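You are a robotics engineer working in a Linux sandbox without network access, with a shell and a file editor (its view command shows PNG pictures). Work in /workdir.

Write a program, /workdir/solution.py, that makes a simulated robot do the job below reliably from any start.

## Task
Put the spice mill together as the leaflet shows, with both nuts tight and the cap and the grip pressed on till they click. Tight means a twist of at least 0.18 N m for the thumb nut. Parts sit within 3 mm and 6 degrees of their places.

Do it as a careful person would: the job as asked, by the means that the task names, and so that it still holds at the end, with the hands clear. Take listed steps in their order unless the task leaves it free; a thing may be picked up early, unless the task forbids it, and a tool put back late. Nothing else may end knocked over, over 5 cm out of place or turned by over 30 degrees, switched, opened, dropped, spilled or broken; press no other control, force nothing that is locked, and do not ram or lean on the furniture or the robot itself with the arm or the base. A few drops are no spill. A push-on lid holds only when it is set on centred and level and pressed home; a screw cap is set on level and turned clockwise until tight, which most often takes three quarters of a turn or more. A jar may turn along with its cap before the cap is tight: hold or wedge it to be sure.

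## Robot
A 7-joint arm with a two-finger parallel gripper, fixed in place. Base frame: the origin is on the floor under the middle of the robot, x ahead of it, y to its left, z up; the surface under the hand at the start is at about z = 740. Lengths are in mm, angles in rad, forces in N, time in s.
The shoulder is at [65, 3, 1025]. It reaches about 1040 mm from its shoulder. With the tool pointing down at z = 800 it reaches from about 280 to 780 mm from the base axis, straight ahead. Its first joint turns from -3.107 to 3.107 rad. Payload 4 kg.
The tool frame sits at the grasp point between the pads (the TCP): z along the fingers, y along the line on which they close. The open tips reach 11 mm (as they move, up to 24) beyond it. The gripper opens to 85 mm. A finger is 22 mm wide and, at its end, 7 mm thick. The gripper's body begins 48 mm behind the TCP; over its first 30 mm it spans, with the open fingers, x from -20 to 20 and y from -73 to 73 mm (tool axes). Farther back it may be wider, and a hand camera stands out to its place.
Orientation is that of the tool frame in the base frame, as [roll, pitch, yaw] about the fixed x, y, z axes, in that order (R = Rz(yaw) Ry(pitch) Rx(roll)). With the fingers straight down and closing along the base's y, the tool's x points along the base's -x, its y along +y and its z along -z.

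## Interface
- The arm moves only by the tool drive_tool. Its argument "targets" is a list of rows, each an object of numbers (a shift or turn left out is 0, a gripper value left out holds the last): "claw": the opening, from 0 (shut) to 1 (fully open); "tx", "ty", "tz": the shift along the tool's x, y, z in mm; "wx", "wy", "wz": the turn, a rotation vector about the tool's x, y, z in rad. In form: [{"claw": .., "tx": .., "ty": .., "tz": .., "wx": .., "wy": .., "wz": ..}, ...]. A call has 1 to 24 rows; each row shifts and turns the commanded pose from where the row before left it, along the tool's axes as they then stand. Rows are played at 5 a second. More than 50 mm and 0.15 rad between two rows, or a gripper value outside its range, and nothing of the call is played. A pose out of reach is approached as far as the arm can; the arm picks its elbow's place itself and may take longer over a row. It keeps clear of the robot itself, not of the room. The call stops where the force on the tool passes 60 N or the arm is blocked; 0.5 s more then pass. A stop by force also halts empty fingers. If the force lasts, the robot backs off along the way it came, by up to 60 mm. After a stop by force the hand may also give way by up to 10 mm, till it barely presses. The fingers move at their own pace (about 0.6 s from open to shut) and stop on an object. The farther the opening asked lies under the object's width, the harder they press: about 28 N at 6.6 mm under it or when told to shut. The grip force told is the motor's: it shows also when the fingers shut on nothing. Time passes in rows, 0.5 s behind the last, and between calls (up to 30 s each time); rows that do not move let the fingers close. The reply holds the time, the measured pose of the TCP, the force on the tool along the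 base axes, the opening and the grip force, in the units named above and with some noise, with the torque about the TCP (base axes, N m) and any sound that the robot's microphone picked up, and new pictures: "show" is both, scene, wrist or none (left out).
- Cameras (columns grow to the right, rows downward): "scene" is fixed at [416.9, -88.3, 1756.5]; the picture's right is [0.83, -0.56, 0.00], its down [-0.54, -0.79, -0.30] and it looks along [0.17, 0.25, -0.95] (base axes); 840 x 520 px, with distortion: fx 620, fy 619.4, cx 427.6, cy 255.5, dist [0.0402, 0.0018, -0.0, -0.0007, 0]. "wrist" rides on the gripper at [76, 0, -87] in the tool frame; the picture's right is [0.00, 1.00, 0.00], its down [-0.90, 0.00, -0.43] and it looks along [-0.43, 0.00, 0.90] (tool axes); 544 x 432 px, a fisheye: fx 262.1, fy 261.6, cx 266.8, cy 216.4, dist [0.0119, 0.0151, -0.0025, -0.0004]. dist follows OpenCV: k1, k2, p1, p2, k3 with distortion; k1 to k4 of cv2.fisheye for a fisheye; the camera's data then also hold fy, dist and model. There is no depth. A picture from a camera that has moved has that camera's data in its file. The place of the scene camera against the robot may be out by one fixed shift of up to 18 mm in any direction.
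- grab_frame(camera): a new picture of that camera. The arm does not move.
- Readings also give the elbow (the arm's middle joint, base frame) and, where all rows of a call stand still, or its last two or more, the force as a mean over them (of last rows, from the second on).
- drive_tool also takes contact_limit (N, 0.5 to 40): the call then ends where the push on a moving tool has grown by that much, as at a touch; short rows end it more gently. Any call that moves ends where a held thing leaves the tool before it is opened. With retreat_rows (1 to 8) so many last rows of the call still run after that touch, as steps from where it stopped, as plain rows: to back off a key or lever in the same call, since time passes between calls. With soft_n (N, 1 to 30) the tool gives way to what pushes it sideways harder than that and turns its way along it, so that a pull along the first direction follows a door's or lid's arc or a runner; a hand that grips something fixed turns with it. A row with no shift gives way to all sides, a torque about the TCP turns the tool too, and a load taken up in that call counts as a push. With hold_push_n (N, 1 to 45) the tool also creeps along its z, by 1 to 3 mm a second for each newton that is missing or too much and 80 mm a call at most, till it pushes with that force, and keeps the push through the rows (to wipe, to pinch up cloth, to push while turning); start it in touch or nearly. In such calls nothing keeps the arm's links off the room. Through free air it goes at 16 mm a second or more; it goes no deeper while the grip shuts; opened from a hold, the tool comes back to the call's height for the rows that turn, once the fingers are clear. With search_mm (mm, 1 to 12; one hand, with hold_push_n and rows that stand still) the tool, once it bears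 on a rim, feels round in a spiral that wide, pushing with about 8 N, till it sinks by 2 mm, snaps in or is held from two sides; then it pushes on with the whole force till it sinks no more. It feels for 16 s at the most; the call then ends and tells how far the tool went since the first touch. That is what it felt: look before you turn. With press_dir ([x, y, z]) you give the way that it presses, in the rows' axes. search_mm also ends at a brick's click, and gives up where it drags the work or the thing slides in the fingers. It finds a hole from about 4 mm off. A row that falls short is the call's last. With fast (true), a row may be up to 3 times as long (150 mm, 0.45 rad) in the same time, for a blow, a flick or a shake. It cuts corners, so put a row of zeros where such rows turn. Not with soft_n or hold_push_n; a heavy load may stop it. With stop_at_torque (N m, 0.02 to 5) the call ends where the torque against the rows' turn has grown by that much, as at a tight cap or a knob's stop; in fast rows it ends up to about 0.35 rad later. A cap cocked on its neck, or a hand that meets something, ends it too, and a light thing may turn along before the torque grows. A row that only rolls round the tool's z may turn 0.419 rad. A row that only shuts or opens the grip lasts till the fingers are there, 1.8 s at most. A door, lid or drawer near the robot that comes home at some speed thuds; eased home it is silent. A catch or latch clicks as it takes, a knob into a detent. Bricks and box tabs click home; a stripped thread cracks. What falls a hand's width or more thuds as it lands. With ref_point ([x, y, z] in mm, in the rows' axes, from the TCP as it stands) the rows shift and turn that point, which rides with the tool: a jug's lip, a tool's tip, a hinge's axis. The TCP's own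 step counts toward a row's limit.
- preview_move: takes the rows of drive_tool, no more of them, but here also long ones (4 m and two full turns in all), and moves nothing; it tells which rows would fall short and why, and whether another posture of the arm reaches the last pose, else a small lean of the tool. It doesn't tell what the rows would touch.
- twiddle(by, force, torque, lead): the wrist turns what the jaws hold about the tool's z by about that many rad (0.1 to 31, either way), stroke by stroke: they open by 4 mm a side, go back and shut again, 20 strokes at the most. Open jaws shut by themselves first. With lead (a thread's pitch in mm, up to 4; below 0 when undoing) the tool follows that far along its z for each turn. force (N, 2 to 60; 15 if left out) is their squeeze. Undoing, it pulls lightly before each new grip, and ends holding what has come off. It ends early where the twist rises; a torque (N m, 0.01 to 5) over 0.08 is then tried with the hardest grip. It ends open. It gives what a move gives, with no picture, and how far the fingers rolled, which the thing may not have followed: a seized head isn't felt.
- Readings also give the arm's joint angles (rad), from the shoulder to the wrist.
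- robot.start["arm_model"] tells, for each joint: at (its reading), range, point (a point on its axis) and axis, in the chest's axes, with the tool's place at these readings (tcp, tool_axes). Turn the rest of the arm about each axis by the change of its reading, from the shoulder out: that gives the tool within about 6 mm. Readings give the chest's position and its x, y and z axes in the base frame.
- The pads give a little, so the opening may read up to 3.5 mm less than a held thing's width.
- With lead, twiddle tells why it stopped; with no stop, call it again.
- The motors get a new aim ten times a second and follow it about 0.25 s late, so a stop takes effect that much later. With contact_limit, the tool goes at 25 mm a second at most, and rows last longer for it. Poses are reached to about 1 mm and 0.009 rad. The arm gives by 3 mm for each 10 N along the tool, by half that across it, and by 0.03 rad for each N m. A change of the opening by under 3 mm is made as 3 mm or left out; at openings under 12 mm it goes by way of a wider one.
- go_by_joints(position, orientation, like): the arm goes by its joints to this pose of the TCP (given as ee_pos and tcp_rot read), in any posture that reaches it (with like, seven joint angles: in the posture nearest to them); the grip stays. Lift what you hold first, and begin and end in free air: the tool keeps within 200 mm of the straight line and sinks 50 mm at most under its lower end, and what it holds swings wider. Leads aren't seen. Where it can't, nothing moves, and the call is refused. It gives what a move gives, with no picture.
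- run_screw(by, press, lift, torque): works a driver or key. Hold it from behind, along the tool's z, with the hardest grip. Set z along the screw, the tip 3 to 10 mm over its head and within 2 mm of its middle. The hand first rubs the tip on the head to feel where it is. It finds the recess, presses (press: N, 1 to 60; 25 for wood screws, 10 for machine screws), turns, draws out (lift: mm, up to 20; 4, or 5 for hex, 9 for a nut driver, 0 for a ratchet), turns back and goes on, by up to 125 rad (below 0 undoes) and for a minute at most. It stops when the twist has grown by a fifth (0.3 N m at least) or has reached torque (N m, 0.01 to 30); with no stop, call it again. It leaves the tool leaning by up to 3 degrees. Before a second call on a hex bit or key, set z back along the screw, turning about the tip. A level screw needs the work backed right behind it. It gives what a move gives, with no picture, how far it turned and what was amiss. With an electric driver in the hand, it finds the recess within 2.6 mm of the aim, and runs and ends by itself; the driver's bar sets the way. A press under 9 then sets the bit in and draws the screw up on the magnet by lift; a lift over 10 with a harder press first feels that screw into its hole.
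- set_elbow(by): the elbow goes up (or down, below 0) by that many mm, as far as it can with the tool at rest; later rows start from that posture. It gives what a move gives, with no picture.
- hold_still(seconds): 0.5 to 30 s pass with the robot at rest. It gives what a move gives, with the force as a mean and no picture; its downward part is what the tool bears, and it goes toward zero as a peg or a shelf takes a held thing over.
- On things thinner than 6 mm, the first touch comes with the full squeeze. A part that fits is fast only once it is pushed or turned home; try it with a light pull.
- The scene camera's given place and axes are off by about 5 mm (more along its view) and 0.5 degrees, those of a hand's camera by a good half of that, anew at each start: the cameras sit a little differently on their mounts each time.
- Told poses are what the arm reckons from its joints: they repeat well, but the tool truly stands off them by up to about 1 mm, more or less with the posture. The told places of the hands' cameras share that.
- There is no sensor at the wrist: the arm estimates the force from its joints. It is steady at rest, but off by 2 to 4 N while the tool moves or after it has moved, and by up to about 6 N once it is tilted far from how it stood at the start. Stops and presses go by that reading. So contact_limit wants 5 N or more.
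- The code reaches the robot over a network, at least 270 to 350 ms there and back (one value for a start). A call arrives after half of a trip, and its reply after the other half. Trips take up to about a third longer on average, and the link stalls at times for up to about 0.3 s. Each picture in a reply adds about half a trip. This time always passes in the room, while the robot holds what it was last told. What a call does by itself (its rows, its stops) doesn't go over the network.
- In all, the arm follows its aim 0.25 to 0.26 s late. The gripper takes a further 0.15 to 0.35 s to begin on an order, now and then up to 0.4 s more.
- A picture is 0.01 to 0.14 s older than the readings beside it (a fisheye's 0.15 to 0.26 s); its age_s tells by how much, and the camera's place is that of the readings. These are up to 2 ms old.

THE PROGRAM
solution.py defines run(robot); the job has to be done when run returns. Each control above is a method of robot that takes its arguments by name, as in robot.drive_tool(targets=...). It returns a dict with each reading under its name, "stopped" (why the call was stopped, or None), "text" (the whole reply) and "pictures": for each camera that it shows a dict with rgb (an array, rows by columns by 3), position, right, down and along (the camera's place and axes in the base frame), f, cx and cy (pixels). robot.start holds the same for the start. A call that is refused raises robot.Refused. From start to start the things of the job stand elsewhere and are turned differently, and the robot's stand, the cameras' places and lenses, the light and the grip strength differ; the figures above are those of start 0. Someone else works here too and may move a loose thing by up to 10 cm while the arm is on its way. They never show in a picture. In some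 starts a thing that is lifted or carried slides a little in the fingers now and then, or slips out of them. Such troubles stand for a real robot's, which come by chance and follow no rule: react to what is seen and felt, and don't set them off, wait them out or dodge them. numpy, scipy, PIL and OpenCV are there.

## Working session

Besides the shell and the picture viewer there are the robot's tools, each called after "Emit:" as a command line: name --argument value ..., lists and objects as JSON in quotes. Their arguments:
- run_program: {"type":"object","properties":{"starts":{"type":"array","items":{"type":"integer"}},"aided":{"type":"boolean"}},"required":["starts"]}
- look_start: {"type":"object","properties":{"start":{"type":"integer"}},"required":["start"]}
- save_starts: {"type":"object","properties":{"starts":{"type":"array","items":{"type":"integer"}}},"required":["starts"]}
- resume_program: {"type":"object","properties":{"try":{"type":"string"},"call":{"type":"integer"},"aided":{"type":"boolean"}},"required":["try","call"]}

Start 0 reads:
time_s: 0.0
ee_pos: [459.2, -28.0, 1075.9]
tcp_rot: [3.142, 0.002, -3.142]
ft_force: [0.0, 0.0, 0.0]
moment: [0.0, 0.0, 0.0]
opening: 85.3
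grip_force: 0.3
joint angles: [2.149, -0.75, 1.389, 1.546, 0.745, 1.71, 2.447]
elbow: [223.0, -231.0, 1337.2]
chest position: [-0.0, -0.1, 1024.7]
chest axes: [[1.0, 0.0004, 0.0], [-0.0004, 1.0, 0.0], [0.0, 0.0, 1.0]]
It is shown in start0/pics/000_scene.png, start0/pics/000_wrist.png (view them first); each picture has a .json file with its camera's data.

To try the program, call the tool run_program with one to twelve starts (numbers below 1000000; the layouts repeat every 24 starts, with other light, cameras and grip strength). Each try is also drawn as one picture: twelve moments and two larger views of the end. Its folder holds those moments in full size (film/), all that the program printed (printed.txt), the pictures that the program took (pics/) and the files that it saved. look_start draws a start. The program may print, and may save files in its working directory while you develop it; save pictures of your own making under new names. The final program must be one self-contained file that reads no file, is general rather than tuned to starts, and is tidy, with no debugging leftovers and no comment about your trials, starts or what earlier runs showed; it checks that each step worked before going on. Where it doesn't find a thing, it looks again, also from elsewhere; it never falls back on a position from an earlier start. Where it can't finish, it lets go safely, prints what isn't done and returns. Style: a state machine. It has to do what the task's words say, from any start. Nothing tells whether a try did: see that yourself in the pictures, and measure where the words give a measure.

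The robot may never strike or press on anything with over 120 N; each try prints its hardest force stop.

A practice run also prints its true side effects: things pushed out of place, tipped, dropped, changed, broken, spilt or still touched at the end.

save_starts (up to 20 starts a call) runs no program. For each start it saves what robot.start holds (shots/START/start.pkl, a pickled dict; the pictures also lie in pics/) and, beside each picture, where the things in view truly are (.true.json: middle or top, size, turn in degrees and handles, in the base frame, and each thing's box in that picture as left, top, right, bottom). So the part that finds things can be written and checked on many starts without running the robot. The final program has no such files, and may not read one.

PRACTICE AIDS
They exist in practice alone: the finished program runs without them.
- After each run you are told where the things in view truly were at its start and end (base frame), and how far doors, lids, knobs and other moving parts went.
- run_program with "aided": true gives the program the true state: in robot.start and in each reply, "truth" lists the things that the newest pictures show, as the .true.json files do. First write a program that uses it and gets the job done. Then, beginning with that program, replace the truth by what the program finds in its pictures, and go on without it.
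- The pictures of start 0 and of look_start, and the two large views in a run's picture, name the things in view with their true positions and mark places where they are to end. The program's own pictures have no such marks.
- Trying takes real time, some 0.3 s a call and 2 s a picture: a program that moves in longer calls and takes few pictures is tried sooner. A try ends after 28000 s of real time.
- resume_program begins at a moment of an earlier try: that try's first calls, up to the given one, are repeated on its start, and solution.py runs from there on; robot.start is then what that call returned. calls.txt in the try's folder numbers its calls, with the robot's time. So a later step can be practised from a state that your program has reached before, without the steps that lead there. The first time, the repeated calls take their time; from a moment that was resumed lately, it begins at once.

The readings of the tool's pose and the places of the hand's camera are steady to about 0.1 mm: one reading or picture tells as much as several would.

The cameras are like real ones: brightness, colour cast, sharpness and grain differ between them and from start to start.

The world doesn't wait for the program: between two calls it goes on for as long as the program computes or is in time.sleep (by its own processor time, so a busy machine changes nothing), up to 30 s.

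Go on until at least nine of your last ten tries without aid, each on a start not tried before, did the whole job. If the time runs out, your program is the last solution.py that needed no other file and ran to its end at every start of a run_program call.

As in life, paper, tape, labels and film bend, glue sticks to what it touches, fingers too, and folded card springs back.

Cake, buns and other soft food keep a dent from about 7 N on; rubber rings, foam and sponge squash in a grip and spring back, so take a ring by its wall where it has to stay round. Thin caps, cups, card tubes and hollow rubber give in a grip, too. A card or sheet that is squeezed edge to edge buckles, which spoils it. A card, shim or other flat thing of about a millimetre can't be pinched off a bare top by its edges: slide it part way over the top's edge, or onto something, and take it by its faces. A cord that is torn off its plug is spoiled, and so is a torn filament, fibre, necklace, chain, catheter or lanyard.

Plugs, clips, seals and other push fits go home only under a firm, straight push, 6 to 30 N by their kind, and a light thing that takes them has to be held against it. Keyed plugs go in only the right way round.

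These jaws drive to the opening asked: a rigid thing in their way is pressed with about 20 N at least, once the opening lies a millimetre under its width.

```bash
cd /workdir; ls -laR . | head -50; cat start0/pics/*.json; nproc; free -g; python3 -c "import cv2, numpy, scipy; print(cv2.__version__, numpy.__version__, scipy.__version__)"; pip list 2>/dev/null
```

```text
.:
total 16
drwxr-xr-x  4 agent agent 4096 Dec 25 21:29 .
drwxr-xr-x 22 root  root  4096 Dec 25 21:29 ..
drwxr-xr-x  2 agent agent 4096 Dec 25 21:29 pics
drwxr-xr-x  3 agent agent 4096 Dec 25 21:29 start0

./pics:
total 8
drwxr-xr-x 2 agent agent 4096 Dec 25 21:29 .
drwxr-xr-x 4 agent agent 4096 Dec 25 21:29 ..

./start0:
total 12
drwxr-xr-x 3 agent agent 4096 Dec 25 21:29 .
drwxr-xr-x 4 agent agent 4096 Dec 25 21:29 ..
drwxr-xr-x 2 agent agent 4096 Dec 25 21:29 pics

./start0/pics:
total 976
drwxr-xr-x 2 agent agent   4096 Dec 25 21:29 .
drwxr-xr-x 3 agent agent   4096 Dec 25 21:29 ..
-rw-r--r-- 1 agent agent    272 Jan  1  1970 000_scene.json
-rw-r--r-- 1 agent agent 663790 Jan  1  1970 000_scene.png
-rw-r--r-- 1 agent agent    272 Jan  1  1970 000_wrist.json
-rw-r--r-- 1 agent agent 314501 Jan  1  1970 000_wrist.png
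{"position": [416.9, -88.3, 1756.5], "right": [0.8277, -0.5611, 0.0], "down": [-0.5356, -0.7901, -0.2981], "along": [0.1673, 0.2468, -0.9545], "f": 620.0, "cx": 427.6, "cy": 255.5, "fy": 619.4, "dist": [0.0402, 0.0018, -0.0, -0.0007, 0], "model": "radial", "age_s": 0.043}{"position": [383.5, -27.5, 1162.6], "right": [0.0008, 1.0, -0.0003], "down": [0.9021, -0.0006, 0.4315], "along": [0.4315, -0.0005, -0.9021], "f": 262.1, "cx": 266.8, "cy": 216.4, "fy": 261.6, "dist": [0.0119, 0.0151, -0.0025, -0.0004], "model": "fisheye", "age_s": 0.176}2
               total        used        free      shared  buff/cache   available
Mem:               3           0           3           0           0           3
Swap:              0           0           0
4.12.0 2.3.5 1.16.1
```

View /workdir/start0/pics/000_scene.png

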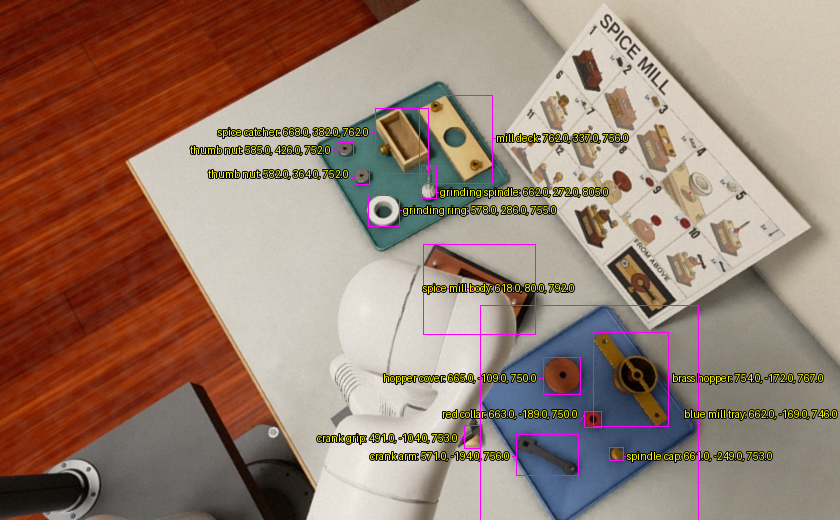

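View /workdir/start0/pics/000_wrist.png

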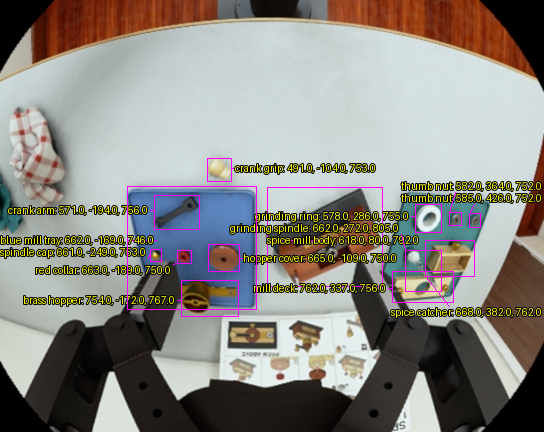

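Emit:
save_starts --starts '[0,1,2,3,4,5,6,7,8,9,10,11,12,13,14,15,16,17,18,19]'

```text
shots/0: start.pkl, pics/000_scene.true.json, pics/000_wrist.true.json
shots/1: start.pkl, pics/000_scene.true.json, pics/000_wrist.true.json
shots/2: start.pkl, pics/000_scene.true.json, pics/000_wrist.true.json
shots/3: start.pkl, pics/000_scene.true.json, pics/000_wrist.true.json
shots/4: start.pkl, pics/000_scene.true.json, pics/000_wrist.true.json
shots/5: start.pkl, pics/000_scene.true.json, pics/000_wrist.true.json
shots/6: start.pkl, pics/000_scene.true.json, pics/000_wrist.true.json
shots/7: start.pkl, pics/000_scene.true.json, pics/000_wrist.true.json
shots/8: start.pkl, pics/000_scene.true.json, pics/000_wrist.true.json
shots/9: start.pkl, pics/000_scene.true.json, pics/000_wrist.true.json
shots/10: start.pkl, pics/000_scene.true.json, pics/000_wrist.true.json
shots/11: start.pkl, pics/000_scene.true.json, pics/000_wrist.true.json
shots/12: start.pkl, pics/000_scene.true.json, pics/000_wrist.true.json
shots/13: start.pkl, pics/000_scene.true.json, pics/000_wrist.true.json
shots/14: start.pkl, pics/000_scene.true.json, pics/000_wrist.true.json
shots/15: start.pkl, pics/000_scene.true.json, pics/000_wrist.true.json
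shots/16: start.pkl, pics/000_scene.true.json, pics/000_wrist.true.json
shots/17: start.pkl, pics/000_scene.true.json, pics/000_wrist.true.json
shots/18: start.pkl, pics/000_scene.true.json, pics/000_wrist.true.json
shots/19: start.pkl, pics/000_scene.true.json, pics/000_wrist.true.json
```

Emit:
save_starts --starts '[20,21,22,23]'

```text
shots/20: start.pkl, pics/000_scene.true.json, pics/000_wrist.true.json
shots/21: start.pkl, pics/000_scene.true.json, pics/000_wrist.true.json
shots/22: start.pkl, pics/000_scene.true.json, pics/000_wrist.true.json
shots/23: start.pkl, pics/000_scene.true.json, pics/000_wrist.true.json
```

```bash
cd /workdir; ls -R shots/0; cat shots/0/pics/000_scene.true.json; echo; python3 -c "
import pickle
s=pickle.load(open('shots/0/start.pkl','rb'))
for k,v in s.items():
    if k=='pictures':
        for c,p in v.items():
            print(c,{kk:(vv if kk!='rgb' else vv.shape) for kk,vv in p.items()})
    else: print(k,repr(v))
"; which gcc g++ cc clang; python3 --version; python3 -c "import numba"; python3 -c "import matplotlib"; python3 -c "import torch"; python3 -c "import sklearn"; python3 -c "import skimage"
```

```text
shots/0:
pics
start.pkl

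shots/0/pics:
000_scene.json
000_scene.png
000_scene.true.json
000_wrist.json
000_wrist.png
000_wrist.true.json
{"time_s": 0.0, "things": [{"name": "spice mill body", "centre": [618.0, 80.0, 792.0], "size": [190.0, 110.0, 104.0], "yaw": -61.0, "tilt": 0, "foot_top_z": [740.0, 843.0], "box": [423, 244, 535, 334]}, {"name": "spice catcher", "centre": [668.0, 382.0, 762.0], "size": [102.0, 69.0, 34.0], "yaw": -93.0, "tilt": 0, "foot_top_z": [745.0, 779.0], "box": [375, 108, 428, 173]}, {"name": "mill deck", "centre": [762.0, 337.0, 756.0], "size": [164.0, 58.0, 22.0], "yaw": -93.0, "tilt": 0, "foot_top_z": [745.0, 767.0], "box": [419, 95, 492, 183]}, {"name": "grinding ring", "centre": [578.0, 286.0, 755.0], "size": [54.0, 54.0, 20.0], "yaw": -93.0, "tilt": 0, "foot_top_z": [745.0, 765.0], "box": [368, 195, 399, 226]}, {"name": "grinding spindle", "centre": [662.0, 272.0, 805.0], "size": [26.0, 26.0, 120.0], "yaw": -93.0, "tilt": 0, "foot_top_z": [745.0, 865.0], "box": [421, 165, 436, 198]}, {"name": "brass hopper", "centre": [754.0, -172.0, 767.0], "size": [162.0, 58.0, 44.0], "yaw": -92.0, "tilt": 0, "foot_top_z": [745.0, 789.0], "box": [593, 332, 668, 426]}, {"name": "hopper cover", "centre": [665.0, -109.0, 750.0], "size": [58.0, 58.0, 10.0], "yaw": -92.0, "tilt": 0, "foot_top_z": [745.0, 755.0], "box": [543, 357, 580, 394]}, {"name": "red collar", "centre": [663.0, -189.0, 750.0], "size": [24.0, 24.0, 10.0], "yaw": -92.0, "tilt": 0, "foot_top_z": [745.0, 755.0], "box": [584, 411, 601, 427]}, {"name": "crank arm", "centre": [571.0, -194.0, 756.0], "size": [96.0, 22.0, 22.0], "yaw": -62.0, "tilt": 0, "foot_top_z": [745.0, 767.0], "box": [516, 434, 578, 475]}, {"name": "thumb nut", "centre": [585.0, 426.0, 752.0], "size": [26.0, 26.0, 15.0], "yaw": -93.0, "tilt": 0, "foot_top_z":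 [745.0, 760.0], "box": [337, 142, 353, 157]}, {"name": "thumb nut", "centre": [582.0, 364.0, 752.0], "size": [26.0, 26.0, 15.0], "yaw": -93.0, "tilt": 0, "foot_top_z": [745.0, 760.0], "box": [355, 169, 369, 184]}, {"name": "spindle cap", "centre": [661.0, -249.0, 753.0], "size": [18.0, 18.0, 17.0], "yaw": -92.0, "tilt": 0, "foot_top_z": [745.0, 762.0], "box": [609, 447, 623, 460]}, {"name": "crank grip", "centre": [491.0, -104.0, 753.0], "size": [28.0, 28.0, 34.0], "yaw": 49.0, "tilt": 78, "foot_top_z": [736.0, 770.0], "box": [464, 425, 480, 448]}, {"name": "blue mill tray", "centre": [662.0, -169.0, 746.0], "size": [240.0, 270.0, 12.0], "yaw": -92.0, "tilt": 0, "foot_top_z": [740.0, 752.0], "box": [480, 305, 698, 524]}]}
stopped None
text 'time_s: 0.0\nee_pos: [459.2, -28.0, 1075.9]\ntcp_rot: [3.142, 0.002, -3.142]\nft_force: [0.0, 0.0, 0.0]\nmoment: [0.0, 0.0, 0.0]\nopening: 85.3\ngrip_force: 0.3\njoint angles: [2.149, -0.75, 1.389, 1.546, 0.745, 1.71, 2.447]\nelbow: [223.0, -231.0, 1337.2]\nchest position: [-0.0, -0.1, 1024.7]\nchest axes: [[1.0, 0.0004, 0.0], [-0.0004, 1.0, 0.0], [0.0, 0.0, 1.0]]'
time_s 0.0
ee_pos [459.2, -28.0, 1075.9]
tcp_rot [3.142, 0.002, -3.142]
ft_force [0.0, 0.0, 0.0]
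moment [0.0, 0.0, 0.0]
opening 85.3
grip_force 0.3
joint angles [2.149, -0.75, 1.389, 1.546, 0.745, 1.71, 2.447]
elbow [223.0, -231.0, 1337.2]
chest position [-0.0, -0.1, 1024.7]
chest axes [[1.0, 0.0004, 0.0], [-0.0004, 1.0, 0.0], [0.0, 0.0, 1.0]]
scene {'position': array([ 416.9,  -88.3, 1756.5]), 'right': array([ 0.8277, -0.5611,  0.    ]), 'down': array([-0.5356, -0.7901, -0.2981]), 'along': array([ 0.1673,  0.2468, -0.9545]), 'f': 620.0, 'cx': 427.6, 'cy': 255.5, 'fy': 619.4, 'dist': array([ 0.0402,  0.0018, -0.    , -0.0007,  0.    ]), 'model': 'radial', 'age_s': 0.043, 'rgb': (520, 840, 3)}
wrist {'position': array([ 383.5,  -27.5, 1162.6]), 'right': array([ 8.e-04,  1.e+00, -3.e-04]), 'down': array([ 9.021e-01, -6.000e-04,  4.315e-01]), 'along': array([ 4.315e-01, -5.000e-04, -9.021e-01]), 'f': 262.1, 'cx': 266.8, 'cy': 216.4, 'fy': 261.6, 'dist': array([ 0.0119,  0.0151, -0.0025, -0.0004]), 'model': 'fisheye', 'age_s': 0.176, 'rgb': (432, 544, 3)}
arm_model {'at': [2.14885, -0.75049, 1.38981, 1.54549, 0.74526, 1.7113, 2.44748], 'range': [[-3.05433, 3.05433], [-2.19911, 2.19911], [-3.05433, 3.05433], [0.03491, 2.53073], [-3.05433, 3.05433], [-2.04204, 2.04204], [-3.05433, 3.05433]], 'point': [[60.0, 0.0, -128.4], [64.5, 2.9, 0.0], [148.2, -113.8, 153.9], [223.2, -230.7, 312.0], [378.3, -95.5, 345.7], [458.9, -28.3, 360.6], [459.0, -28.1, 193.2]], 'axis': [[0.0, 0.0, 1.0], [-0.8375, -0.5464, 0.0], [-0.3727, 0.5712, -0.7313], [-0.5439, 0.5041, 0.6709], [-0.761, -0.6331, -0.1412], [-0.6395, 0.7688, -0.0006], [-0.0013, -0.0004, 1.0]], 'slides': [False, False, False, False, False, False, False], 'tcp': [459.2, -28.1, 51.1], 'tool_axes': [[-1.0, 0.0003, -0.0013], [0.0003, 1.0, 0.0004], [0.0013, 0.0004, -1.0]]}
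Python 3.13.15which: no gcc in (/usr/local/sbin:/usr/local/bin:/usr/sbin:/usr/bin:/sbin:/bin)
which: no g++ in (/usr/local/sbin:/usr/local/bin:/usr/sbin:/usr/bin:/sbin:/bin)
which: no cc in (/usr/local/sbin:/usr/local/bin:/usr/sbin:/usr/bin:/sbin:/bin)
which: no clang in (/usr/local/sbin:/usr/local/bin:/usr/sbin:/usr/bin:/sbin:/bin)
Traceback (most recent call last):
  File "<string>", line 1, in <module>
    import numba
ModuleNotFoundError: No module named 'numba'
Traceback (most recent call last):
  File "<string>", line 1, in <module>
    import matplotlib
ModuleNotFoundError: No module named 'matplotlib'
Traceback (most recent call last):
  File "<string>", line 1, in <module>
    import torch
ModuleNotFoundError: No module named 'torch'
Traceback (most recent call last):
  File "<string>", line 1, in <module>
    import sklearn
ModuleNotFoundError: No module named 'sklearn'
Traceback (most recent call last):
  File "<string>", line 1, in <module>
    import skimage
ModuleNotFoundError: No module named 'skimage'
```

```bash
cd /workdir; mkdir -p dev; cat > dev/mont.py <<'E'
import cv2, numpy as np, sys
def montage(files, cols, out, scale=1.0, labels=None):
    ims=[cv2.imread(f) if isinstance(f,str) else f for f in files]
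    ims=[cv2.resize(i,None,fx=scale,fy=scale,interpolation=cv2.INTER_AREA if scale<1 else cv2.INTER_CUBIC) for i in ims]
    h=max(i.shape[0] for i in ims); w=max(i.shape[1] for i in ims)
    rows=(len(ims)+cols-1)//cols
    M=np.zeros((rows*h,cols*w,3),np.uint8)
    for k,i in enumerate(ims):
        r,c=divmod(k,cols); i=i.copy()
        cv2.putText(i,str(labels[k] if labels else k),(4,16),0,0.55,(0,255,255),2)
        M[r*h:r*h+i.shape[0],c*w:c*w+i.shape[1]]=i
    cv2.imwrite(out,M)
E
cd dev; python3 -c "
from mont import *
montage(['../shots/%d/pics/000_scene.png'%i for i in range(12)],3,'m1.png',0.75)
montage(['../shots/%d/pics/000_scene.png'%i for i in range(12,24)],3,'m2.png',0.75,list(range(12,24)))
montage(['../shots/%d/pics/000_wrist.png'%i for i in range(12)],4,'m3.png',0.9)
"
python3 -c "
import json
for i in range(24):
    d=json.load(open('../shots/%d/pics/000_scene.true.json'%i))['things']
    w=json.load(open('../shots/%d/pics/000_wrist.true.json'%i))['things']
    seen=set(); out=[]
    for t in d+w:
        k=(t['name'],tuple(t['centre']))
        if k in seen: continue
        seen.add(k); out.append('%s %d,%d,%d y%d%s'%(t['name'].split()[-1],*t['centre'],t['yaw'],' T%d'%t['tilt'] if t['tilt'] else ''))
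    print(i,' | '.join(out))
"
```

```text
0 body 618,80,792 y-61 | catcher 668,382,762 y-93 | deck 762,337,756 y-93 | ring 578,286,755 y-93 | spindle 662,272,805 y-93 | hopper 754,-172,767 y-92 | cover 665,-109,750 y-92 | collar 663,-189,750 y-92 | arm 571,-194,756 y-62 | nut 585,426,752 y-93 | nut 582,364,752 y-93 | cap 661,-249,753 y-92 | grip 491,-104,753 y49 T78 | tray 662,-169,746 y-92
1 body 455,483,792 y177 | catcher 256,728,762 y-42 | deck 350,773,756 y-42 | ring 274,598,755 y-42 | spindle 338,654,805 y-42 | hopper 740,380,767 y-43 | cover 635,354,750 y-43 | collar 694,300,750 y-43 | arm 583,286,756 y101 | nut 169,691,752 y-42 | nut 216,650,752 y-42 | cap 738,259,753 y-43 | grip 700,222,759 y-8 T90
2 body 663,36,792 y-91 | catcher 655,320,762 y-93 | deck 750,275,756 y-93 | ring 565,223,755 y-93 | spindle 650,210,805 y-93 | hopper 744,-220,767 y-90 | cover 654,-160,750 y-90 | collar 654,-240,750 y-90 | arm 493,-295,751 y-96 | nut 571,363,752 y-93 | nut 569,301,752 y-93 | cap 654,-300,753 y-90 | grip 575,-192,759 y73 T90 | tray 658,279,749 y-93
3 body 594,14,792 y-13 | catcher 660,342,762 y-88 | deck 758,305,756 y-88 | ring 578,240,755 y-88 | spindle 663,232,805 y-88 | hopper 748,-216,767 y-90 | cover 659,-156,750 y-90 | collar 658,-236,750 y-90 | arm 567,-174,756 y-90 | nut 573,380,752 y-88 | nut 575,318,752 y-88 | cap 658,-296,753 y-90 | grip 493,-216,753 y60 T78 | tray 666,303,749 y-88
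4 body 602,-21,792 y-74 | catcher 665,297,762 y-96 | deck 756,247,756 y-96 | ring 569,206,755 y-96 | spindle 653,188,805 y-96 | hopper 760,-278,767 y-86 | cover 666,-225,750 y-86 | collar 672,-305,750 y-86 | arm 495,-369,751 y91 | nut 584,345,752 y-96 | nut 577,284,752 y-96 | cap 676,-365,753 y-86 | grip 590,-376,758 y101 T78 | tray 665,257,749 y-96
5 body 612,-139,792 y-153 | catcher 661,185,762 y-95 | deck 753,138,756 y-95 | ring 567,93,755 y-95 | spindle 651,76,805 y-95 | hopper 744,-370,767 y-90 | cover 654,-310,750 y-90 | collar 654,-390,750 y-90 | arm 562,-329,756 y-90 | nut 579,232,752 y-95 | nut 574,170,752 y-95 | cap 654,-450,753 y-90 | grip 623,-456,758 y54 T76
6 body 644,-65,792 y2 | catcher 659,296,762 y-95 | deck 752,248,756 y-95 | ring 565,204,755 y-95 | spindle 649,187,805 y-95 | hopper 744,-270,767 y-90 | cover 654,-210,750 y-90 | collar 654,-290,750 y-90 | arm 524,-431,751 y-139 | nut 577,343,752 y-95 | nut 572,281,752 y-95 | cap 654,-350,753 y-90 | grip 614,-419,753 y-65 T76 | tray 660,256,749 y-95Traceback (most recent call last):
  File "<string>", line 10, in <module>
    seen.add(k); out.append('%s %d,%d,%d y%d%s'%(t['name'].split()[-1],*t['centre'],t['yaw'],' T%d'%t['tilt'] if t['tilt'] else ''))
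                                                                                    ~^^^^^^^
KeyError: 'yaw'
```

View /workdir/dev/m1.png

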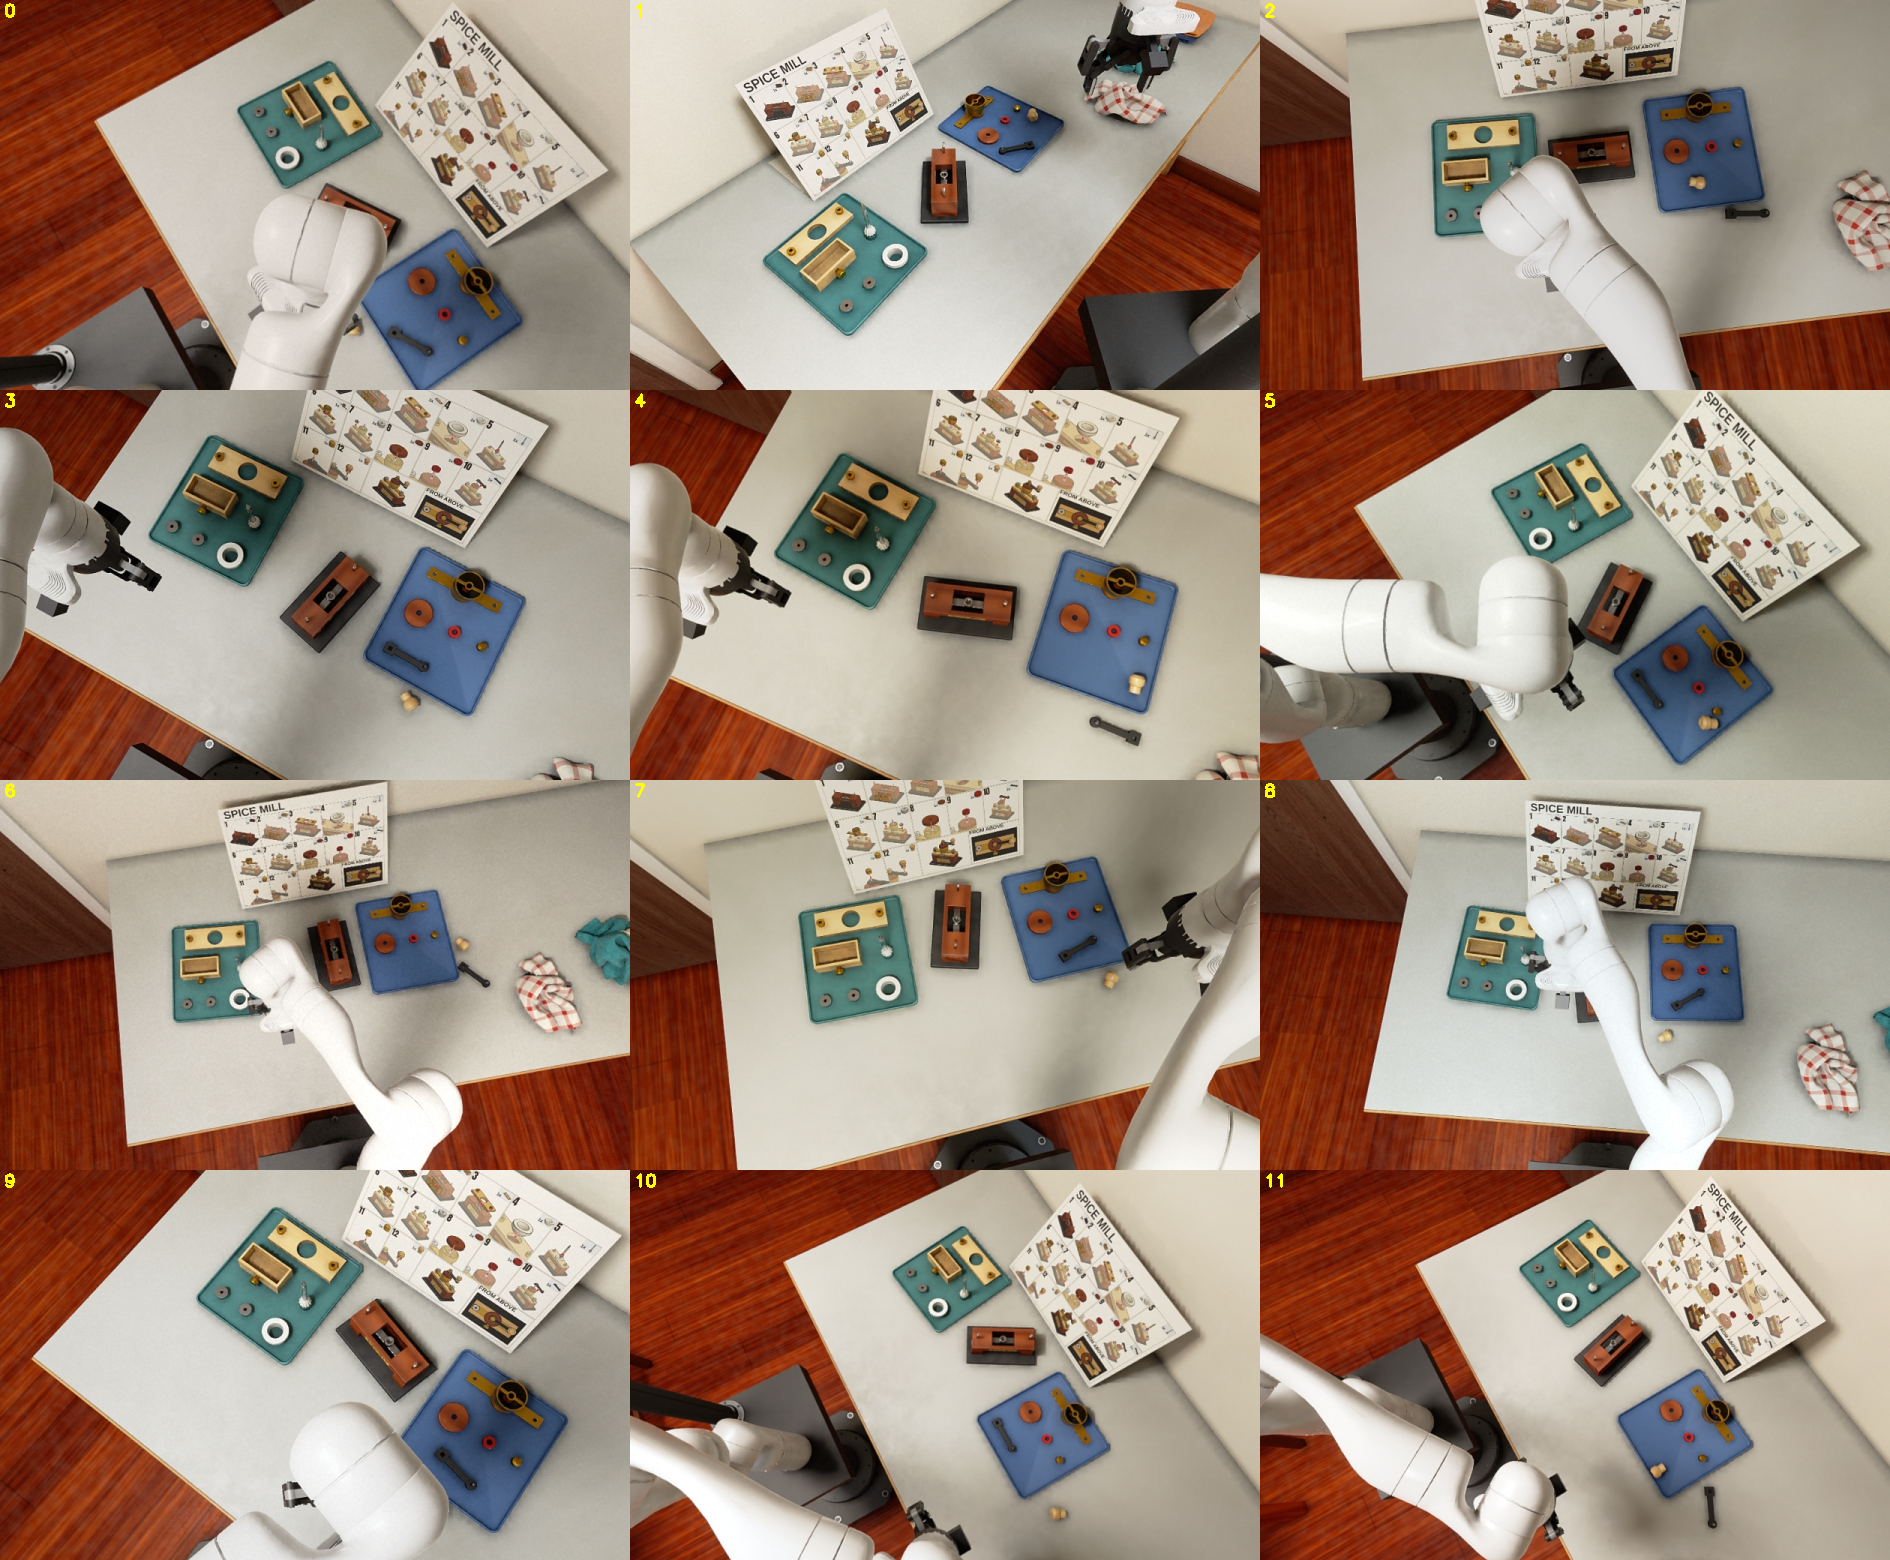

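```bash
cd /workdir/dev; python3 -c "
import json
for i in range(24):
    d=json.load(open('../shots/%d/pics/000_scene.true.json'%i))['things']
    w=json.load(open('../shots/%d/pics/000_wrist.true.json'%i))['things']
    seen=set(); out=[]
    for t in d+w:
        if 'yaw' not in t: 
            out.append(str(t)); continue
        k=(t['name'],tuple(t['centre']))
        if k in seen: continue
        if t['name'].split()[-1] in ('nut','cap','collar','ring','spindle','tray','catcher'): continue
        seen.add(k); out.append('%s %d,%d,%d y%d%s'%(t['name'].split()[-1],*t['centre'],t['yaw'],' T%d'%t['tilt'] if t['tilt'] else ''))
    print(i,' | '.join(out))
"
python3 -c "
import cv2
im=cv2.imread('../shots/1/pics/000_scene.png')
cv2.imwrite('t.png',cv2.resize(im[0:280,130:420],None,fx=4,fy=4,interpolation=cv2.INTER_CUBIC))
"
```

```text
0 body 618,80,792 y-61 | deck 762,337,756 y-93 | hopper 754,-172,767 y-92 | cover 665,-109,750 y-92 | arm 571,-194,756 y-62 | grip 491,-104,753 y49 T78
1 body 455,483,792 y177 | deck 350,773,756 y-42 | hopper 740,380,767 y-43 | cover 635,354,750 y-43 | arm 583,286,756 y101 | grip 700,222,759 y-8 T90
2 body 663,36,792 y-91 | deck 750,275,756 y-93 | hopper 744,-220,767 y-90 | cover 654,-160,750 y-90 | arm 493,-295,751 y-96 | grip 575,-192,759 y73 T90
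3 body 594,14,792 y-13 | deck 758,305,756 y-88 | hopper 748,-216,767 y-90 | cover 659,-156,750 y-90 | arm 567,-174,756 y-90 | grip 493,-216,753 y60 T78
4 body 602,-21,792 y-74 | deck 756,247,756 y-96 | hopper 760,-278,767 y-86 | cover 666,-225,750 y-86 | arm 495,-369,751 y91 | grip 590,-376,758 y101 T78
5 body 612,-139,792 y-153 | deck 753,138,756 y-95 | hopper 744,-370,767 y-90 | cover 654,-310,750 y-90 | arm 562,-329,756 y-90 | grip 623,-456,758 y54 T76
6 body 644,-65,792 y2 | deck 752,248,756 y-95 | hopper 744,-270,767 y-90 | cover 654,-210,750 y-90 | arm 524,-431,751 y-139 | grip 614,-419,753 y-65 T76
7 body 684,-18,792 y164 | deck 762,215,756 y-92 | hopper 744,-270,767 y-90 | cover 654,-210,750 y-90 | arm 572,-277,756 y-73 | grip 483,-322,753 y141 T78 | {'name': 'tea towel', 'centre': [442.0, -599.0, 764.0], 'corners': [[339.0, -573.0, 755.0], [349.0, -673.0, 741.0], [556.0, -615.0, 741.0], [485.0, -534.0, 746.0]], 'top_z': 820.0, 'own_corners': [[556.0, -615.0, 741.0], [463.0, -570.0, 741.0], [324.0, -645.0, 741.0], [390.0, -558.0, 741.0]], 'lies_open': 0.19} | {'name': 'tea towel', 'centre': [442.0, -599.0, 764.0], 'corners': [[339.0, -573.0, 755.0], [349.0, -673.0, 741.0], [556.0, -615.0, 741.0], [485.0, -534.0, 746.0]], 'top_z': 820.0, 'own_corners': [[556.0, -615.0, 741.0], [463.0, -570.0, 741.0], [324.0, -645.0, 741.0], [390.0, -558.0, 741.0]], 'lies_open': 0.19, 'box': [30, 68, 131, 214]}
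8 body 607,89,792 y9 | deck 763,341,756 y-94 | hopper 762,-166,767 y-86 | cover 668,-112,750 y-86 | arm 591,-157,756 y-56 | grip 485,-98,753 y114 T78
9 body 574,-469,792 y-150 | deck 810,-341,756 y-135 | hopper 441,-682,767 y-135 | cover 420,-576,750 y-135 | arm 322,-560,756 y-146 | grip 255,-516,753 y-10 T78
10 body 681,-11,792 y-31 | deck 752,253,756 y-83 | hopper 744,-270,767 y-90 | cover 654,-210,750 y-90 | arm 562,-229,756 y-90 | grip 580,-455,753 y-31 T78 | {'name': 'tea towel', 'centre': [442.0, -599.0, 764.0], 'corners': [[339.0, -573.0, 755.0], [349.0, -673.0, 741.0], [556.0, -615.0, 741.0], [485.0, -534.0, 746.0]], 'top_z': 820.0, 'own_corners': [[556.0, -615.0, 741.0], [463.0, -570.0, 741.0], [324.0, -645.0, 741.0], [390.0, -558.0, 741.0]], 'lies_open': 0.19} | {'name': 'tea towel', 'centre': [442.0, -599.0, 764.0], 'corners': [[339.0, -573.0, 755.0], [349.0, -673.0, 741.0], [556.0, -615.0, 741.0], [485.0, -534.0, 746.0]], 'top_z': 820.0, 'own_corners': [[556.0, -615.0, 741.0], [463.0, -570.0, 741.0], [324.0, -645.0, 741.0], [390.0, -558.0, 741.0]], 'lies_open': 0.19, 'box': [83, 155, 162, 272]}
11 body 608,-87,792 y-166 | deck 741,179,756 y-82 | hopper 744,-370,767 y-90 | cover 654,-310,750 y-90 | arm 606,-557,751 y-120 | grip 540,-419,759 y2 T90
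12 body 670,32,792 y-30 | deck 764,285,756 y-91 | hopper 744,-220,767 y-90 | cover 654,-160,750 y-90 | arm 600,-405,751 y-143 | grip 497,-242,753 y73 T78 | {'name': 'tea towel', 'centre': [442.0, -549.0, 764.0], 'corners': [[339.0, -523.0, 755.0], [349.0, -624.0, 741.0], [556.0, -565.0, 741.0], [485.0, -484.0, 746.0]], 'top_z': 820.0, 'own_corners': [[556.0, -565.0, 741.0], [462.0, -520.0, 741.0], [323.0, -595.0, 741.0], [390.0, -508.0, 741.0]], 'lies_open': 0.19, 'box': [788, 241, 800, 263]} | {'name': 'tea towel', 'centre': [442.0, -549.0, 764.0], 'corners': [[339.0, -523.0, 755.0], [349.0, -624.0, 741.0], [556.0, -565.0, 741.0], [485.0, -484.0, 746.0]], 'top_z': 820.0, 'own_corners': [[556.0, -565.0, 741.0], [462.0, -520.0, 741.0], [323.0, -595.0, 741.0], [390.0, -508.0, 741.0]], 'lies_open': 0.19, 'box': [13, 49, 124, 210]}
13 body 711,75,792 y127 | deck 754,327,756 y-94 | hopper 744,-170,767 y-90 | cover 654,-110,750 y-90 | arm 584,-147,756 y103 | grip 582,-356,753 y-57 T78 | {'name': 'tea towel', 'centre': [442.0, -499.0, 764.0], 'corners': [[339.0, -473.0, 755.0], [349.0, -573.0, 741.0], [556.0, -515.0, 741.0], [485.0, -434.0, 746.0]], 'top_z': 820.0, 'own_corners': [[556.0, -515.0, 741.0], [463.0, -470.0, 741.0], [323.0, -545.0, 741.0], [390.0, -458.0, 741.0]], 'lies_open': 0.19, 'box': [771, 433, 865, 509]} | {'name': 'tea towel', 'centre': [442.0, -499.0, 764.0], 'corners': [[339.0, -473.0, 755.0], [349.0, -573.0, 741.0], [556.0, -515.0, 741.0], [485.0, -434.0, 746.0]], 'top_z': 820.0, 'own_corners': [[556.0, -515.0, 741.0], [463.0, -470.0, 741.0], [323.0, -545.0, 741.0], [390.0, -458.0, 741.0]], 'lies_open': 0.19, 'box': [51, 133, 140, 270]}
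14 body 706,28,792 y-28 | deck 757,291,756 y-94 | hopper 752,-216,767 y-90 | cover 662,-156,750 y-90 | arm 570,-174,756 y-90 | grip 560,-435,753 y106 T78
15 body 506,503,792 y-136 | deck 395,724,756 y-42 | hopper 753,378,767 y-39 | cover 650,345,750 y-39 | arm 607,261,756 y-39 | grip 699,155,759 y-160 T90 | {'name': 'tea towel', 'centre': [771.0, -76.0, 764.0], 'corners': [[680.0, -130.0, 755.0], [758.0, -194.0, 741.0], [863.0, -7.0, 741.0], [756.0, 0.0, 746.0]], 'top_z': 820.0, 'own_corners': [[863.0, -7.0, 741.0], [765.0, -41.0, 741.0], [720.0, -192.0, 741.0], [706.0, -84.0, 741.0]], 'lies_open': 0.19, 'box': [814, 317, 863, 393]} | {'name': 'tea towel', 'centre': [771.0, -76.0, 764.0], 'corners': [[680.0, -130.0, 755.0], [758.0, -194.0, 741.0], [863.0, -7.0, 741.0], [756.0, 0.0, 746.0]], 'top_z': 820.0, 'own_corners': [[863.0, -7.0, 741.0], [765.0, -41.0, 741.0], [720.0, -192.0, 741.0], [706.0, -84.0, 741.0]], 'lies_open': 0.19, 'box': [162, 280, 246, 351]}
16 body 655,-89,792 y-90 | deck 761,176,756 y-94 | hopper 744,-320,767 y-90 | cover 654,-260,750 y-90 | arm 495,-322,751 y76 | grip 641,-486,753 y78 T78
17 body 633,71,792 y-47 | deck 754,345,756 y-90 | hopper 757,-190,767 y-85 | cover 663,-138,750 y-85 | arm 562,-237,756 y-89 | grip 491,-243,753 y-89 T78
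18 body 586,75,792 y107 | deck 755,324,756 y-89 | hopper 765,-216,767 y-94 | cover 679,-150,750 y-94 | arm 587,-200,756 y-94 | grip 515,-192,753 y-173 T78
19 body 534,506,792 y149 | deck 383,742,756 y-41 | hopper 752,371,767 y-45 | cover 646,349,750 y-45 | arm 772,82,751 y41 | grip 705,206,759 y82 T90
20 body 635,14,792 y-5 | deck 748,317,756 y-83 | hopper 754,-241,767 y-88 | cover 662,-184,750 y-88 | arm 571,-206,756 y-88 | grip 482,-269,753 y179 T78
21 body 472,440,792 y-111 | deck 402,734,756 y-48 | hopper 760,364,767 y-45 | cover 654,343,750 y-45 | arm 650,222,756 y4 | grip 658,94,753 y-133 T78
22 body 687,0,792 y173 | deck 755,268,756 y-96 | hopper 754,-213,767 y-89 | cover 663,-155,750 y-89 | arm 538,-405,751 y-168 | grip 565,-231,759 y26 T90 | {'name': 'tea towel', 'centre': [442.0, -549.0, 764.0], 'corners': [[339.0, -523.0, 755.0], [349.0, -623.0, 741.0], [556.0, -565.0, 741.0], [485.0, -484.0, 746.0]], 'top_z': 820.0, 'own_corners': [[556.0, -565.0, 741.0], [463.0, -520.0, 741.0], [324.0, -595.0, 741.0], [390.0, -508.0, 741.0]], 'lies_open': 0.19, 'box': [626, 60, 716, 107]} | {'name': 'tea towel', 'centre': [442.0, -549.0, 764.0], 'corners': [[339.0, -523.0, 755.0], [349.0, -623.0, 741.0], [556.0, -565.0, 741.0], [485.0, -484.0, 746.0]], 'top_z': 820.0, 'own_corners': [[556.0, -565.0, 741.0], [463.0, -520.0, 741.0], [324.0, -595.0, 741.0], [390.0, -508.0, 741.0]], 'lies_open': 0.19, 'box': [14, 61, 117, 212]}
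23 body 587,-25,792 y-175 | deck 756,228,756 y-96 | hopper 747,-246,767 y-94 | cover 661,-180,750 y-94 | arm 557,-267,756 y-63 | grip 549,-435,753 y-139 T78 | {'name': 'tea towel', 'centre': [442.0, -599.0, 764.0], 'corners': [[339.0, -573.0, 755.0], [349.0, -673.0, 741.0], [556.0, -615.0, 741.0], [485.0, -534.0, 746.0]], 'top_z': 820.0, 'own_corners': [[556.0, -615.0, 741.0], [463.0, -570.0, 741.0], [324.0, -645.0, 741.0], [390.0, -558.0, 741.0]], 'lies_open': 0.19, 'box': [673, 120, 744, 193]} | {'name': 'tea towel', 'centre': [442.0, -599.0, 764.0], 'corners': [[339.0, -573.0, 755.0], [349.0, -673.0, 741.0], [556.0, -615.0, 741.0], [485.0, -534.0, 746.0]], 'top_z': 820.0, 'own_corners': [[556.0, -615.0, 741.0], [463.0, -570.0, 741.0], [324.0, -645.0, 741.0], [390.0, -558.0, 741.0]], 'lies_open': 0.19, 'box': [61, 128, 145, 254]}
```

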